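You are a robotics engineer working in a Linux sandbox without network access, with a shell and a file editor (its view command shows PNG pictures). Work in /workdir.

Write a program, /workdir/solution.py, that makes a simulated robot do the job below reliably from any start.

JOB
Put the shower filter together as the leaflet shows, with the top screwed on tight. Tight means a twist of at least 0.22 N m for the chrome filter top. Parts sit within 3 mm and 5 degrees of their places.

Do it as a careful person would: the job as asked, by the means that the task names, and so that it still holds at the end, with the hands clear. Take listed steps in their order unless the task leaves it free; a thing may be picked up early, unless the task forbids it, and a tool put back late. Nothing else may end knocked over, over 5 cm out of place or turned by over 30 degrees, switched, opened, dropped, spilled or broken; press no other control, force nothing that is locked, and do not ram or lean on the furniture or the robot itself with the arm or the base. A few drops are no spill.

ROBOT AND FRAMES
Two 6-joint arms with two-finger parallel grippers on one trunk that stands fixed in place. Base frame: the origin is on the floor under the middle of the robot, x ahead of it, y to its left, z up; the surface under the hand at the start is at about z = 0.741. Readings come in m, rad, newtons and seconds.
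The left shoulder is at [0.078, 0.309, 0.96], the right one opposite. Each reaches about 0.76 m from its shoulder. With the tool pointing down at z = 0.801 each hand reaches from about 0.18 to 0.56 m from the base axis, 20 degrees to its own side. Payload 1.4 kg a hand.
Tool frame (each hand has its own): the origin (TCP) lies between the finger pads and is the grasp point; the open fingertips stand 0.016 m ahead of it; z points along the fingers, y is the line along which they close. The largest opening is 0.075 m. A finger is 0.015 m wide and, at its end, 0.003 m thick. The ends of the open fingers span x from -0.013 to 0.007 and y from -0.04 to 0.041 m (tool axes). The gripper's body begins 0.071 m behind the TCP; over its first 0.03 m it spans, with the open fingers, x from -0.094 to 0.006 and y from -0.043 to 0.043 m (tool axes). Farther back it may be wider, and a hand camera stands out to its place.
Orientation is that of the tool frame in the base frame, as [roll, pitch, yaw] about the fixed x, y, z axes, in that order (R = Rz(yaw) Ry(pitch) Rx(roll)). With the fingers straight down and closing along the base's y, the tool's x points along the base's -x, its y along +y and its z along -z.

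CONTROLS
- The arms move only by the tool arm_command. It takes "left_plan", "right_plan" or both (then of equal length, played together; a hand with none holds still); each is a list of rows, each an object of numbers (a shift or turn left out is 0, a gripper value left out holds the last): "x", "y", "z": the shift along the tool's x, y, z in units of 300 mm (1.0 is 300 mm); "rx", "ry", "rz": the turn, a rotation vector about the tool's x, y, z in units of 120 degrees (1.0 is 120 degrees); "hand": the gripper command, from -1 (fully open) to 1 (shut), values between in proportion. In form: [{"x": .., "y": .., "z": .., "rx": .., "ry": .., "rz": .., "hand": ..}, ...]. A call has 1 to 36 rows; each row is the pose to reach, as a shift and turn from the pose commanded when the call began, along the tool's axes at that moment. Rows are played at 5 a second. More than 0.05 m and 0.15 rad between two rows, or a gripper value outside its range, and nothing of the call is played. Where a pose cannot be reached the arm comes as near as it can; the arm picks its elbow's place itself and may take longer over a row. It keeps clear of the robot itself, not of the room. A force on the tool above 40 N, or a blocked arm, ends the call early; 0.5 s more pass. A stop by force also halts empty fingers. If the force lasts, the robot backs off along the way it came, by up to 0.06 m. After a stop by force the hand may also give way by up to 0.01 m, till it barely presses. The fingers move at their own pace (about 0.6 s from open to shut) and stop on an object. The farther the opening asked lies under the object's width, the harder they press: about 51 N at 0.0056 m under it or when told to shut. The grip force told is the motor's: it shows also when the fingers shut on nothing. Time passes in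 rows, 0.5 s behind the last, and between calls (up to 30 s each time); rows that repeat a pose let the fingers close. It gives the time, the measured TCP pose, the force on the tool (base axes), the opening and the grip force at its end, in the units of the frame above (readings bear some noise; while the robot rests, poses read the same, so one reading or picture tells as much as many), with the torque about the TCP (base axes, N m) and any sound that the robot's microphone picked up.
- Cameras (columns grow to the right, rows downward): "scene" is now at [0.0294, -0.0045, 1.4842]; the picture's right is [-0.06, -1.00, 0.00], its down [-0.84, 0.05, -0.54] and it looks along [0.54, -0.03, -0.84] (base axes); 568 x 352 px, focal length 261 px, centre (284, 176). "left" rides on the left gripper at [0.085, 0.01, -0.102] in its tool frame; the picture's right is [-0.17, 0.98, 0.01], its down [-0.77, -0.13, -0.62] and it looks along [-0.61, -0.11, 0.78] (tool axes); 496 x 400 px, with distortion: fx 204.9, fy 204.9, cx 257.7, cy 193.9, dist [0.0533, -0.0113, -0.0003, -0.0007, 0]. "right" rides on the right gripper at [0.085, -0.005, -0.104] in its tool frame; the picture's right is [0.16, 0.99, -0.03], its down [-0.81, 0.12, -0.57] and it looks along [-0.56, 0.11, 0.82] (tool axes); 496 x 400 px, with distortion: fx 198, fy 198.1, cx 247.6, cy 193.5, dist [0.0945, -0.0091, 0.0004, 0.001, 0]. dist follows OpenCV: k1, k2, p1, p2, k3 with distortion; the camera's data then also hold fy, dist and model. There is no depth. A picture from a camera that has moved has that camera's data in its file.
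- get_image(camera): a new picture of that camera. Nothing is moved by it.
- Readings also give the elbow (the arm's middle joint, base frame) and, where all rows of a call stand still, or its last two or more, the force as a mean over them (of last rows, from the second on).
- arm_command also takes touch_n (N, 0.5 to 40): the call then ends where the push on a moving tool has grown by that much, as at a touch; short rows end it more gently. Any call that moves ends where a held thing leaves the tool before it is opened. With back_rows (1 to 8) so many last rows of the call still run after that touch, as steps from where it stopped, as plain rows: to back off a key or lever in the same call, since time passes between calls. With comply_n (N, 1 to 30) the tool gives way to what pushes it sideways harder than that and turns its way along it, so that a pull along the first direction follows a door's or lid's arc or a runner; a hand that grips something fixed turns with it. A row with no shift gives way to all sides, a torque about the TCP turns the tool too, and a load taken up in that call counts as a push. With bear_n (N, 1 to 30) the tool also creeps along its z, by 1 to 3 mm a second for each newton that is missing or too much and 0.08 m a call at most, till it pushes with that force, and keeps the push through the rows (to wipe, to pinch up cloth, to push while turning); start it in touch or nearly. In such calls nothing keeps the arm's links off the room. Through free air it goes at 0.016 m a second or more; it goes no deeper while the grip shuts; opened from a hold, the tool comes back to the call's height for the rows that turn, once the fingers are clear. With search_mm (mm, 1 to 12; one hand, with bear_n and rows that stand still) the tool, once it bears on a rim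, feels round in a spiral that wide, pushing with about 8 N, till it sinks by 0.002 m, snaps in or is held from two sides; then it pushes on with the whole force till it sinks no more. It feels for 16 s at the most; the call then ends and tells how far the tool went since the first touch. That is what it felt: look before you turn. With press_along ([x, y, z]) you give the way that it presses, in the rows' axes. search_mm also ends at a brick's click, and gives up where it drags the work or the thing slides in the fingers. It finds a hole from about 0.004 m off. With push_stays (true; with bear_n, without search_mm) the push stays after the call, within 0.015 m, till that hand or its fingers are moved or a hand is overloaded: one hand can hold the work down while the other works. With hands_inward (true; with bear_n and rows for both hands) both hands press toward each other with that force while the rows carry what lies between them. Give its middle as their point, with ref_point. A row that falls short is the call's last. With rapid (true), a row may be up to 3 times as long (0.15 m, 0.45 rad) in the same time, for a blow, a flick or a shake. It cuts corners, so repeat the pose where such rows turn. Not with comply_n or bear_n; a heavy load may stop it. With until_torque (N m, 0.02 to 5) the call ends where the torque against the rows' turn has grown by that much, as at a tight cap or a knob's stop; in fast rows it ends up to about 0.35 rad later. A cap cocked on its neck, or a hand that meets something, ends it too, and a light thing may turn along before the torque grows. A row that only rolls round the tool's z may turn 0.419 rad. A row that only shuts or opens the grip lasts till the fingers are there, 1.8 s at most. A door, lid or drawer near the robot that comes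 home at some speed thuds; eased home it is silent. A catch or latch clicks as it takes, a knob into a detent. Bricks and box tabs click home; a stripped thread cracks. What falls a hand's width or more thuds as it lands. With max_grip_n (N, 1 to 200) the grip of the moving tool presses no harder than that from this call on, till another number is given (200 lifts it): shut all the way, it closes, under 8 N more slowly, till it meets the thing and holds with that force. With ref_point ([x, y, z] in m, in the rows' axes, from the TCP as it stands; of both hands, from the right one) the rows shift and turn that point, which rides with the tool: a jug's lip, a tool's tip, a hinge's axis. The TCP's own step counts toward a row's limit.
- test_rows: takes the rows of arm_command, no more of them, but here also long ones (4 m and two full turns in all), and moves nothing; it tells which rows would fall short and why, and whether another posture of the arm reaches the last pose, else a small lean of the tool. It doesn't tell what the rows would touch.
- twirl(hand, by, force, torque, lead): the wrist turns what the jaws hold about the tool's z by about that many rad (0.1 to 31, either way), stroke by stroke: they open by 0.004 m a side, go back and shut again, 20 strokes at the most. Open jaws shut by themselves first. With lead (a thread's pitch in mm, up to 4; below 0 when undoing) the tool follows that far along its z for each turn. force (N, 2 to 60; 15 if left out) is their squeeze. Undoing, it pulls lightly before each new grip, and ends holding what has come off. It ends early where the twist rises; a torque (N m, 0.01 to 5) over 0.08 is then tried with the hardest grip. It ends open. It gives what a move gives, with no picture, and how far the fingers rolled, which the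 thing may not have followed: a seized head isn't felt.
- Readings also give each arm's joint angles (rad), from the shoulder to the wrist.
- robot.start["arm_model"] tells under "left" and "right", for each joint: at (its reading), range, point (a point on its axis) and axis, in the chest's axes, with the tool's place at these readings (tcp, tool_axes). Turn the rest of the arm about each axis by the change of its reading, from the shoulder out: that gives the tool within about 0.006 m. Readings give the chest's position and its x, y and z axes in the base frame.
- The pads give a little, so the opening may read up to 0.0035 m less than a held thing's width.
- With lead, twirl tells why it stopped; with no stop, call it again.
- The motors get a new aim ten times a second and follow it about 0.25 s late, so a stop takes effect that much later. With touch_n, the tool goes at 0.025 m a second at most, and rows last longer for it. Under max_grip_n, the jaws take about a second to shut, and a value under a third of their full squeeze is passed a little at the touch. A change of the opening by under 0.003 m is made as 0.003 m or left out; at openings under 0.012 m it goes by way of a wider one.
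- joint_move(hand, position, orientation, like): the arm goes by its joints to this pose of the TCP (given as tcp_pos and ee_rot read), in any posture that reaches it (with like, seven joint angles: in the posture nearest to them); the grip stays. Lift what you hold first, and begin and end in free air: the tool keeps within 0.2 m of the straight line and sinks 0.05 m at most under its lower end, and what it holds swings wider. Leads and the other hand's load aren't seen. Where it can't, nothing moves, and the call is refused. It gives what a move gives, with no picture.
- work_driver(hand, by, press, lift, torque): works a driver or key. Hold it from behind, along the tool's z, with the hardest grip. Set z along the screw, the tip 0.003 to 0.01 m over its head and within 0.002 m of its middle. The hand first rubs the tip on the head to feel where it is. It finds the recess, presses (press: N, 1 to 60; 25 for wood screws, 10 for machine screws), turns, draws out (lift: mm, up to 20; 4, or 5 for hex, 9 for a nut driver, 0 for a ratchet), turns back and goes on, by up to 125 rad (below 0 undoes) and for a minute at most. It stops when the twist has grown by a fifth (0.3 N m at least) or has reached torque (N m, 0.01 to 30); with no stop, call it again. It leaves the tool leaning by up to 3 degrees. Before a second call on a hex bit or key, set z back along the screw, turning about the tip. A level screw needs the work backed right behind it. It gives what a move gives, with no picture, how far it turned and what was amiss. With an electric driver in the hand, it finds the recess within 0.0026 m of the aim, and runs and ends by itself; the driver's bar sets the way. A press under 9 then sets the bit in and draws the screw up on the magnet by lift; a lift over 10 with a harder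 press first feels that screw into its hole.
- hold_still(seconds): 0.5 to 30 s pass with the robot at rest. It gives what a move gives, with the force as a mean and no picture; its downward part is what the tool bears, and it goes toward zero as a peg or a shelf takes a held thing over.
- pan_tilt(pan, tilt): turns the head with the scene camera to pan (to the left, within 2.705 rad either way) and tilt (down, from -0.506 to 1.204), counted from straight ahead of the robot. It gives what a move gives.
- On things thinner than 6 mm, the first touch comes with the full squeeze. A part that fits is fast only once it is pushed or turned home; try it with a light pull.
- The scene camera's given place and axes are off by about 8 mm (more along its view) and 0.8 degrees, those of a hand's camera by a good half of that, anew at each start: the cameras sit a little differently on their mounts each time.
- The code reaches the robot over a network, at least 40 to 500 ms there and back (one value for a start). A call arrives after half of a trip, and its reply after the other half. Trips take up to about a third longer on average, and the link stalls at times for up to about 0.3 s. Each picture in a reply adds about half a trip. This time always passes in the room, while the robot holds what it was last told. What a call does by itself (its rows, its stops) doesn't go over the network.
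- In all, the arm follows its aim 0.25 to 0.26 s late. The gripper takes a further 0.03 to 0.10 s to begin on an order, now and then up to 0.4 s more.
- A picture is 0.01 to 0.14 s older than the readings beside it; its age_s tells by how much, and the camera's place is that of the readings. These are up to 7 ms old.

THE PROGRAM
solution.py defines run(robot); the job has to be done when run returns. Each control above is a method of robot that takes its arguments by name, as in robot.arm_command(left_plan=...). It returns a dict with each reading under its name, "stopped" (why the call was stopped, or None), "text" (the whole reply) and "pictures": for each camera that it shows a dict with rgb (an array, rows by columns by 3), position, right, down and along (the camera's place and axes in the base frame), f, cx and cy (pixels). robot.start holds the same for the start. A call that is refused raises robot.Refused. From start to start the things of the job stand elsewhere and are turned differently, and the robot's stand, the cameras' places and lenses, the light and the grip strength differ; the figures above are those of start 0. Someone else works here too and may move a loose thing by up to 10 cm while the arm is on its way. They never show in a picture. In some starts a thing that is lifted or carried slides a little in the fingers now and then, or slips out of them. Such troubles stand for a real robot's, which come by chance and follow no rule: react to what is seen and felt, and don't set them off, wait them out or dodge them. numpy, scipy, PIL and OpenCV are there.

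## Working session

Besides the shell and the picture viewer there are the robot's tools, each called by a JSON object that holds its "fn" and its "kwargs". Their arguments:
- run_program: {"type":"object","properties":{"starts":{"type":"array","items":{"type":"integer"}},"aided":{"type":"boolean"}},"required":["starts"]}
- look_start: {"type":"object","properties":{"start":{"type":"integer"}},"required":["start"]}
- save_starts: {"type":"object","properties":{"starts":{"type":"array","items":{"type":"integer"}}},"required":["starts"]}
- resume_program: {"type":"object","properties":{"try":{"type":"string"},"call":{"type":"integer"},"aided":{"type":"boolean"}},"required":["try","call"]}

Start 0 reads:
clock: 0.0
left_tcp_pos: [0.2799, 0.4428, 0.9709]
left_ee_rot: [3.129, -0.005, -3.136]
left_wrist_force: [0.8, -0.5, 0.3]
left_torque: [0.02, 0.01, -0.02]
left_opening: 0.0749
left_finger_force: 0.1
left_joint angles: [-0.49, 0.105, 0.0, 1.751, 1.285, 1.583, -0.485]
left_elbow: [0.1022, 0.322, 1.223]
right_tcp_pos: [0.2956, -0.1534, 1.0295]
right_ee_rot: [3.133, 0.002, -3.14]
right_wrist_force: [0.0, 0.4, 0.2]
right_torque: [0.0, 0.02, -0.02]
right_opening: 0.0749
right_finger_force: 0.1
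right_joint angles: [0.48, 0.18, 0.0, 1.429, 1.525, 1.564, 0.478]
right_elbow: [0.12, -0.2691, 1.22]
chest position: [-0.0, -0.0, 0.9601]
chest axes: [[1.0, 0.0, 0.0], [0.0, 1.0, 0.0], [0.0, 0.0, 1.0]]
head pan, tilt: [-0.059, 0.997]
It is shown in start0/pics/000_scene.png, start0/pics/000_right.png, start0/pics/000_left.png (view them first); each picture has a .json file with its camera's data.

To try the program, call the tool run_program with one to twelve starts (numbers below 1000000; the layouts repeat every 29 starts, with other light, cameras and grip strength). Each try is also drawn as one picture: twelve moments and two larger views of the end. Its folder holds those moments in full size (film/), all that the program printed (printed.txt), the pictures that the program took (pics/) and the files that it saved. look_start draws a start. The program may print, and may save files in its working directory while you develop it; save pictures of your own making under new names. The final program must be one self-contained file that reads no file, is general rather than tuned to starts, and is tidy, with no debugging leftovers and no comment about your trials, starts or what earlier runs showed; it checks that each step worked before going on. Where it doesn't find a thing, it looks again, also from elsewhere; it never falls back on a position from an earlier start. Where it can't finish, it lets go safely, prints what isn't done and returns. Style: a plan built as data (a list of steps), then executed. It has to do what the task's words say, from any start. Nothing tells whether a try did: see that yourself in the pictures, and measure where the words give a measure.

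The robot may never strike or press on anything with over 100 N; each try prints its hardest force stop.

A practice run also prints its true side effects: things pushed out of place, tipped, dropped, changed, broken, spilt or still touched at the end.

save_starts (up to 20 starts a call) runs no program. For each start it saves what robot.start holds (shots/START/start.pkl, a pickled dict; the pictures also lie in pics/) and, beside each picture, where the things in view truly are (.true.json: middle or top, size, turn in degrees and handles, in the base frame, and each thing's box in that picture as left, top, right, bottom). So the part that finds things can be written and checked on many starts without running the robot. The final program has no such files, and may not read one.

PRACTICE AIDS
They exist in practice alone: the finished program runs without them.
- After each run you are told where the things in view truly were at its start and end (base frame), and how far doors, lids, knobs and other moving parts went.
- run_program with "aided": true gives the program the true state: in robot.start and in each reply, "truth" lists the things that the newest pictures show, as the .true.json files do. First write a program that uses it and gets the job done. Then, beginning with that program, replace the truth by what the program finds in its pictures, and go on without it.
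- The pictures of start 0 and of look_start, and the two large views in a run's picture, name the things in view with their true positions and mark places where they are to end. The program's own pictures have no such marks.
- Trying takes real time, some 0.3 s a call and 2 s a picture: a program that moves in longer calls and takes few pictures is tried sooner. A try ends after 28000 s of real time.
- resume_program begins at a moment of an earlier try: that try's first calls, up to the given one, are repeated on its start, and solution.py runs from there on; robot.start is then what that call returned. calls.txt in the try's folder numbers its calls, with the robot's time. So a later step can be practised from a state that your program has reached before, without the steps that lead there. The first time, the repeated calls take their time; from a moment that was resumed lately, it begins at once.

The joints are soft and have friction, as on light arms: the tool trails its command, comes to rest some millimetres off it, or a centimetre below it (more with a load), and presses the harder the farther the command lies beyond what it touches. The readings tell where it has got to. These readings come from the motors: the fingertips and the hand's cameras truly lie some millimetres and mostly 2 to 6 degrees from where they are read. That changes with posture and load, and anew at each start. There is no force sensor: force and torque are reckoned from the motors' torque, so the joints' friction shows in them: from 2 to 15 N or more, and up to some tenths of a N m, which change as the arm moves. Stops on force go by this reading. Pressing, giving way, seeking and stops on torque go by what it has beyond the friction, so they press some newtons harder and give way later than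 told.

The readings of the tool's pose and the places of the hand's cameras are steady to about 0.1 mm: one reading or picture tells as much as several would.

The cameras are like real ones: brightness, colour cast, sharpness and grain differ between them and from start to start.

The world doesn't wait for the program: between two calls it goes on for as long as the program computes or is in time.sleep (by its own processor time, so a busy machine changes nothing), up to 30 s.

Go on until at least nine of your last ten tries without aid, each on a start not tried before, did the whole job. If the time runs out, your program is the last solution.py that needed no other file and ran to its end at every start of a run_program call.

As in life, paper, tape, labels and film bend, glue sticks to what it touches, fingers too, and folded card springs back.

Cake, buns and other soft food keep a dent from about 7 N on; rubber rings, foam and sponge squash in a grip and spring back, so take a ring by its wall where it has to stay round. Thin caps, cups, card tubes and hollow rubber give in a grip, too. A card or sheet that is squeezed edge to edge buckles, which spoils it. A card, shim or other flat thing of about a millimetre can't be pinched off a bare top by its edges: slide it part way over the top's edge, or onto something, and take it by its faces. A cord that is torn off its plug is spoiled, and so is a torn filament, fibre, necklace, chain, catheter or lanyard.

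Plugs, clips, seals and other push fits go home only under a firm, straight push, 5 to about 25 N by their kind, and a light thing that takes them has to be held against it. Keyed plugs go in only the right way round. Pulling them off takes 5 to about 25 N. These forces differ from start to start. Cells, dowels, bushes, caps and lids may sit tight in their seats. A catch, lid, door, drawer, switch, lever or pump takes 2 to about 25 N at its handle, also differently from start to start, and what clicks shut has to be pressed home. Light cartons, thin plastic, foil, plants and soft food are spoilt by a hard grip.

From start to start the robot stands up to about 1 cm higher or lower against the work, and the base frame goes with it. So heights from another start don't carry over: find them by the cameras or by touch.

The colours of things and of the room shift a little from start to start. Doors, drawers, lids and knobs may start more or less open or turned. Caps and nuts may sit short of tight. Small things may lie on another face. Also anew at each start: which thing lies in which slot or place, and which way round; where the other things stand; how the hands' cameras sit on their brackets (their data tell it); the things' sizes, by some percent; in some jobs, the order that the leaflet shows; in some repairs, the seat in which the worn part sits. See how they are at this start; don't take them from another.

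```bash
cd /workdir; ls -laR . | head -50; for f in start0/pics/*.json; do echo $f; cat $f; echo; done; nproc; free -g; python3 -c "import cv2, numpy, scipy; print(cv2.__version__, numpy.__version__, scipy.__version__)"; pip list 2>/dev/null
```

```text
.:
total 16
drwxr-xr-x  4 agent agent 4096 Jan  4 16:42 .
drwxr-xr-x 22 root  root  4096 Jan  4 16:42 ..
drwxr-xr-x  2 agent agent 4096 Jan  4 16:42 pics
drwxr-xr-x  3 agent agent 4096 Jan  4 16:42 start0

./pics:
total 8
drwxr-xr-x 2 agent agent 4096 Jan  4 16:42 .
drwxr-xr-x 4 agent agent 4096 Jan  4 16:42 ..

./start0:
total 12
drwxr-xr-x 3 agent agent 4096 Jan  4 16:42 .
drwxr-xr-x 4 agent agent 4096 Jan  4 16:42 ..
drwxr-xr-x 2 agent agent 4096 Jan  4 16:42 pics

./start0/pics:
total 860
drwxr-xr-x 2 agent agent   4096 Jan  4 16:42 .
drwxr-xr-x 3 agent agent   4096 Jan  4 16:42 ..
-rw-r--r-- 1 agent agent    276 Jan  1  1970 000_left.json
-rw-r--r-- 1 agent agent 251821 Jan  1  1970 000_left.png
-rw-r--r-- 1 agent agent    272 Jan  1  1970 000_right.json
-rw-r--r-- 1 agent agent 274280 Jan  1  1970 000_right.png
-rw-r--r-- 1 agent agent    196 Jan  1  1970 000_scene.json
-rw-r--r-- 1 agent agent 327884 Jan  1  1970 000_scene.png
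start0/pics/000_left.json
{"position": [0.195, 0.4521, 1.0736], "right": [0.1662, 0.986, 0.0058], "down": [0.7753, -0.1344, 0.6171], "along": [0.6093, -0.098, -0.7868], "f": 204.9, "cx": 257.7, "cy": 193.9, "fy": 204.9, "dist": [0.0533, -0.0113, -0.0003, -0.0007, 0], "model": "radial", "age_s": 0.093}
start0/pics/000_right.json
{"position": [0.2103, -0.1586, 1.1341], "right": [-0.1648, 0.9857, 0.036], "down": [0.81, 0.1144, 0.5752], "along": [0.5629, 0.124, -0.8172], "f": 198.0, "cx": 247.6, "cy": 193.5, "fy": 198.1, "dist": [0.0945, -0.0091, 0.0004, 0.001, 0], "model": "radial", "age_s": 0.078}
start0/pics/000_scene.json
{"position": [0.0294, -0.0045, 1.4842], "right": [-0.06, -0.9982, 0.0], "down": [-0.8381, 0.0504, -0.5431], "along": [0.5421, -0.0326, -0.8397], "f": 260.6, "cx": 284.0, "cy": 176.0, "age_s": 0.1}
2
               total        used        free      shared  buff/cache   available
Mem:               3           0           3           0           0           3
Swap:              0           0           0
4.12.0 2.3.5 1.16.1
```

View /workdir/start0/pics/000_scene.png

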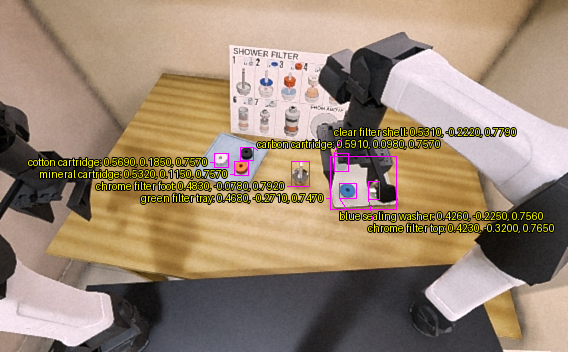

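View /workdir/start0/pics/000_right.png

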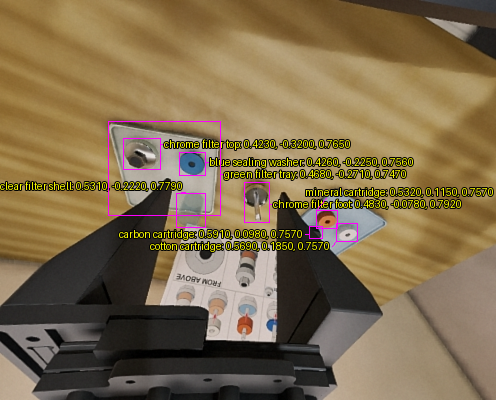

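View /workdir/start0/pics/000_left.png

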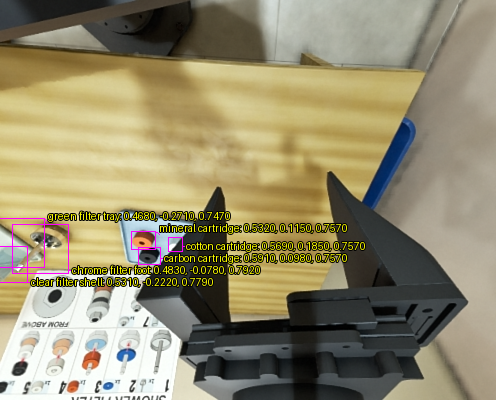

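{"fn": "save_starts", "kwargs": {"starts": [0,1,2,3,4,5,6,7,8,9,10,11,12,13,14,15]}}

```text
shots/0: start.pkl, pics/000_scene.true.json, pics/000_right.true.json, pics/000_left.true.json
shots/1: start.pkl, pics/000_scene.true.json, pics/000_right.true.json, pics/000_left.true.json
shots/2: start.pkl, pics/000_scene.true.json, pics/000_right.true.json, pics/000_left.true.json
shots/3: start.pkl, pics/000_scene.true.json, pics/000_right.true.json, pics/000_left.true.json
shots/4: start.pkl, pics/000_scene.true.json, pics/000_right.true.json, pics/000_left.true.json
shots/5: start.pkl, pics/000_scene.true.json, pics/000_right.true.json, pics/000_left.true.json
shots/6: start.pkl, pics/000_scene.true.json, pics/000_right.true.json, pics/000_left.true.json
shots/7: start.pkl, pics/000_scene.true.json, pics/000_right.true.json, pics/000_left.true.json
shots/8: start.pkl, pics/000_scene.true.json, pics/000_right.true.json, pics/000_left.true.json
shots/9: start.pkl, pics/000_scene.true.json, pics/000_right.true.json, pics/000_left.true.json
shots/10: start.pkl, pics/000_scene.true.json, pics/000_right.true.json, pics/000_left.true.json
shots/11: start.pkl, pics/000_scene.true.json, pics/000_right.true.json, pics/000_left.true.json
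shots/12: start.pkl, pics/000_scene.true.json, pics/000_right.true.json, pics/000_left.true.json
shots/13: start.pkl, pics/000_scene.true.json, pics/000_right.true.json, pics/000_left.true.json
shots/14: start.pkl, pics/000_scene.true.json, pics/000_right.true.json, pics/000_left.true.json
shots/15: start.pkl, pics/000_scene.true.json, pics/000_right.true.json, pics/000_left.true.json
```

{"fn": "look_start", "kwargs": {"start": 1}}

```text
clock: 0.0
left_tcp_pos: [0.2485, 0.4807, 0.9677]
left_ee_rot: [3.133, 0.003, -3.138]
left_wrist_force: [-0.3, -0.3, -0.5]
left_torque: [0.01, 0.02, -0.02]
left_opening: 0.075
left_finger_force: 0.0
left_joint angles: [-0.658, 0.079, 0.0, 1.791, 1.264, 1.574, -0.654]
left_elbow: [0.0919, 0.3251, 1.2231]
right_tcp_pos: [0.2761, -0.443, 0.9655]
right_ee_rot: [-3.136, -0.011, 3.138]
right_wrist_force: [-0.9, -0.4, -0.3]
right_torque: [0.0, -0.03, -0.05]
right_opening: 0.075
right_finger_force: 0.1
right_joint angles: [-0.497, 0.101, 0.0, 1.778, 1.269, 1.581, -0.494]
right_elbow: [0.1009, -0.3219, 1.223]
chest position: [-0.0001, 0.0001, 0.96]
chest axes: [[1.0, 0.0, 0.0], [0.0, 1.0, 0.0], [0.0, 0.0, 1.0]]
head pan, tilt: [-0.304, 1.168]
pictures: runs/002_start1/pics/000_scene.png, runs/002_start1/pics/000_right.png, runs/002_start1/pics/000_left.png
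```

```bash
cd /workdir; cat shots/0/pics/000_scene.true.json; echo; python3 -c "
import pickle
d=pickle.load(open('shots/0/start.pkl','rb'))
for k,v in d.items():
    if k!='pictures': print(k, repr(v))
for k,v in d['pictures'].items():
    print(k,{a:(b if a!='rgb' else b.shape) for a,b in v.items()})
"; ls shots/0/pics
```

```text
{"time_s": 0.0, "things": [{"name": "chrome filter foot", "centre": [0.483, -0.078, 0.792], "size": [0.059, 0.059, 0.102], "yaw": -14.0, "tilt": 0, "foot_top_z": [0.741, 0.843], "box": [291, 161, 309, 186]}, {"name": "blue sealing washer", "centre": [0.426, -0.225, 0.756], "size": [0.051, 0.051, 0.005], "yaw": 79.0, "tilt": 0, "foot_top_z": [0.754, 0.758], "box": [339, 183, 356, 198]}, {"name": "mineral cartridge", "centre": [0.532, 0.115, 0.757], "size": [0.043, 0.043, 0.021], "yaw": 45.0, "tilt": 0, "foot_top_z": [0.747, 0.768], "box": [234, 161, 248, 175]}, {"name": "cotton cartridge", "centre": [0.569, 0.185, 0.757], "size": [0.043, 0.043, 0.021], "yaw": -63.0, "tilt": 0, "foot_top_z": [0.747, 0.768], "box": [214, 153, 228, 167]}, {"name": "carbon cartridge", "centre": [0.591, 0.098, 0.757], "size": [0.043, 0.043, 0.021], "yaw": -172.0, "tilt": 0, "foot_top_z": [0.747, 0.768], "box": [240, 147, 253, 160]}, {"name": "clear filter shell", "centre": [0.531, -0.222, 0.779], "size": [0.051, 0.051, 0.065], "yaw": 162.0, "tilt": 0, "foot_top_z": [0.747, 0.811], "box": [334, 153, 348, 171]}, {"name": "chrome filter top", "centre": [0.423, -0.32, 0.765], "size": [0.058, 0.058, 0.036], "yaw": -21.0, "tilt": 0, "foot_top_z": [0.747, 0.783], "box": [368, 181, 379, 199]}, {"name": "green filter tray", "centre": [0.468, -0.271, 0.747], "size": [0.197, 0.197, 0.012], "yaw": -90.0, "tilt": 0, "foot_top_z": [0.741, 0.754], "box": [330, 156, 396, 209]}]}
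stopped None
text 'clock: 0.0\nleft_tcp_pos: [0.2799, 0.4428, 0.9709]\nleft_ee_rot: [3.129, -0.005, -3.136]\nleft_wrist_force: [0.8, -0.5, 0.3]\nleft_torque: [0.02, 0.01, -0.02]\nleft_opening: 0.0749\nleft_finger_force: 0.1\nleft_joint angles: [-0.49, 0.105, 0.0, 1.751, 1.285, 1.583, -0.485]\nleft_elbow: [0.1022, 0.322, 1.223]\nright_tcp_pos: [0.2956, -0.1534, 1.0295]\nright_ee_rot: [3.133, 0.002, -3.14]\nright_wrist_force: [0.0, 0.4, 0.2]\nright_torque: [0.0, 0.02, -0.02]\nright_opening: 0.0749\nright_finger_force: 0.1\nright_joint angles: [0.48, 0.18, 0.0, 1.429, 1.525, 1.564, 0.478]\nright_elbow: [0.12, -0.2691, 1.22]\nchest position: [-0.0, -0.0, 0.9601]\nchest axes: [[1.0, 0.0, 0.0], [0.0, 1.0, 0.0], [0.0, 0.0, 1.0]]\nhead pan, tilt: [-0.059, 0.997]'
clock 0.0
left_tcp_pos [0.2799, 0.4428, 0.9709]
left_ee_rot [3.129, -0.005, -3.136]
left_wrist_force [0.8, -0.5, 0.3]
left_torque [0.02, 0.01, -0.02]
left_opening 0.0749
left_finger_force 0.1
left_joint angles [-0.49, 0.105, 0.0, 1.751, 1.285, 1.583, -0.485]
left_elbow [0.1022, 0.322, 1.223]
right_tcp_pos [0.2956, -0.1534, 1.0295]
right_ee_rot [3.133, 0.002, -3.14]
right_wrist_force [0.0, 0.4, 0.2]
right_torque [0.0, 0.02, -0.02]
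right_opening 0.0749
right_finger_force 0.1
right_joint angles [0.48, 0.18, 0.0, 1.429, 1.525, 1.564, 0.478]
right_elbow [0.12, -0.2691, 1.22]
chest position [-0.0, -0.0, 0.9601]
chest axes [[1.0, 0.0, 0.0], [0.0, 1.0, 0.0], [0.0, 0.0, 1.0]]
head pan, tilt [-0.059, 0.997]
arm_model {'left': {'at': [-0.48974, 0.10524, 0.0, 1.75109, 1.28369, 1.58389, -0.48503], 'range': [[-2.58309, 3.01942], [-1.53589, 2.05949], [0.0, 0.0], [0.03491, 3.05433], [-1.53589, 1.53589], [0.03491, 3.10669], [-2.05949, 2.05949]], 'point': [[0.06, 0.3, -0.0409], [0.0777, 0.3094, 0.0], [0.0777, 0.3094, 0.0], [0.1021, 0.3224, 0.2625], [0.3245, 0.441, 0.2511], [0.3594, 0.4596, 0.1771], [0.3244, 0.4415, 0.1418]], 'axis': [[0.0, 0.0, -1.0], [-0.4704, 0.8824, 0.0], [0.0, 0.0, 0.0], [-0.4704, 0.8824, 0.0], [-0.4704, 0.8824, 0.0], [0.8824, 0.4704, 0.0015], [0.0048, -0.0122, 0.9999]], 'slides': [False, False, False, False, False, False, False], 'tcp': [0.2798, 0.4429, 0.011], 'tool_axes': [[-1.0, -0.0048, 0.0047], [-0.0048, 0.9999, 0.0122], [-0.0048, 0.0122, -0.9999]]}, 'right': {'at': [0.47944, 0.18012, 0.0, 1.42995, 1.52612, 1.56347, 0.47752], 'range': [[-2.58309, 3.01942], [-1.53589, 2.05949], [0.0, 0.0], [0.03491, 3.05433], [-1.53589, 1.53589], [0.03491, 3.10669], [-2.05949, 2.05949]], 'point': [[0.06, -0.3, -0.0409], [0.0777, -0.2908, 0.0], [0.0777, -0.2908, 0.0], [0.1197, -0.2689, 0.2597], [0.339, -0.1549, 0.3101], [0.3744, -0.1365, 0.2363], [0.3394, -0.1544, 0.2008]], 'axis': [[0.0, 0.0, 1.0], [-0.4613, 0.8873, 0.0], [0.0, 0.0, 0.0], [-0.4613, 0.8873, 0.0], [-0.4613, 0.8873, 0.0], [-0.8872, -0.4613, -0.0055], [0.0016, 0.009, -1.0]], 'slides': [False, False, False, False, False, False, False], 'tcp': [0.2956, -0.1534, 0.0697], 'tool_axes': [[-1.0, -0.002, -0.0016], [-0.002, 1.0, 0.009], [0.0016, 0.009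, -1.0]]}}
scene {'position': array([ 0.0294, -0.0045,  1.4842]), 'right': array([-0.06  , -0.9982,  0.    ]), 'down': array([-0.8381,  0.0504, -0.5431]), 'along': array([ 0.5421, -0.0326, -0.8397]), 'f': 260.6, 'cx': 284.0, 'cy': 176.0, 'age_s': 0.1, 'rgb': (352, 568, 3)}
right {'position': array([ 0.2103, -0.1586,  1.1341]), 'right': array([-0.1648,  0.9857,  0.036 ]), 'down': array([0.81  , 0.1144, 0.5752]), 'along': array([ 0.5629,  0.124 , -0.8172]), 'f': 198.0, 'cx': 247.6, 'cy': 193.5, 'fy': 198.1, 'dist': array([ 0.0945, -0.0091,  0.0004,  0.001 ,  0.    ]), 'model': 'radial', 'age_s': 0.078, 'rgb': (400, 496, 3)}
left {'position': array([0.195 , 0.4521, 1.0736]), 'right': array([0.1662, 0.986 , 0.0058]), 'down': array([ 0.7753, -0.1344,  0.6171]), 'along': array([ 0.6093, -0.098 , -0.7868]), 'f': 204.9, 'cx': 257.7, 'cy': 193.9, 'fy': 204.9, 'dist': array([ 0.0533, -0.0113, -0.0003, -0.0007,  0.    ]), 'model': 'radial', 'age_s': 0.093, 'rgb': (400, 496, 3)}
000_left.json
000_left.png
000_left.true.json
000_right.json
000_right.png
000_right.true.json
000_scene.json
000_scene.png
000_scene.true.json
```

{"fn": "save_starts", "kwargs": {"starts": [16,17,18,19,20,21,22,23,24,25,26,27,28]}}

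```text
shots/16: start.pkl, pics/000_scene.true.json, pics/000_right.true.json, pics/000_left.true.json
shots/17: start.pkl, pics/000_scene.true.json, pics/000_right.true.json, pics/000_left.true.json
shots/18: start.pkl, pics/000_scene.true.json, pics/000_right.true.json, pics/000_left.true.json
shots/19: start.pkl, pics/000_scene.true.json, pics/000_right.true.json, pics/000_left.true.json
shots/20: start.pkl, pics/000_scene.true.json, pics/000_right.true.json, pics/000_left.true.json
shots/21: start.pkl, pics/000_scene.true.json, pics/000_right.true.json, pics/000_left.true.json
shots/22: start.pkl, pics/000_scene.true.json, pics/000_right.true.json, pics/000_left.true.json
shots/23: start.pkl, pics/000_scene.true.json, pics/000_right.true.json, pics/000_left.true.json
shots/24: start.pkl, pics/000_scene.true.json, pics/000_right.true.json, pics/000_left.true.json
shots/25: start.pkl, pics/000_scene.true.json, pics/000_right.true.json, pics/000_left.true.json
shots/26: start.pkl, pics/000_scene.true.json, pics/000_right.true.json, pics/000_left.true.json
shots/27: start.pkl, pics/000_scene.true.json, pics/000_right.true.json, pics/000_left.true.json
shots/28: start.pkl, pics/000_scene.true.json, pics/000_right.true.json, pics/000_left.true.json
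```

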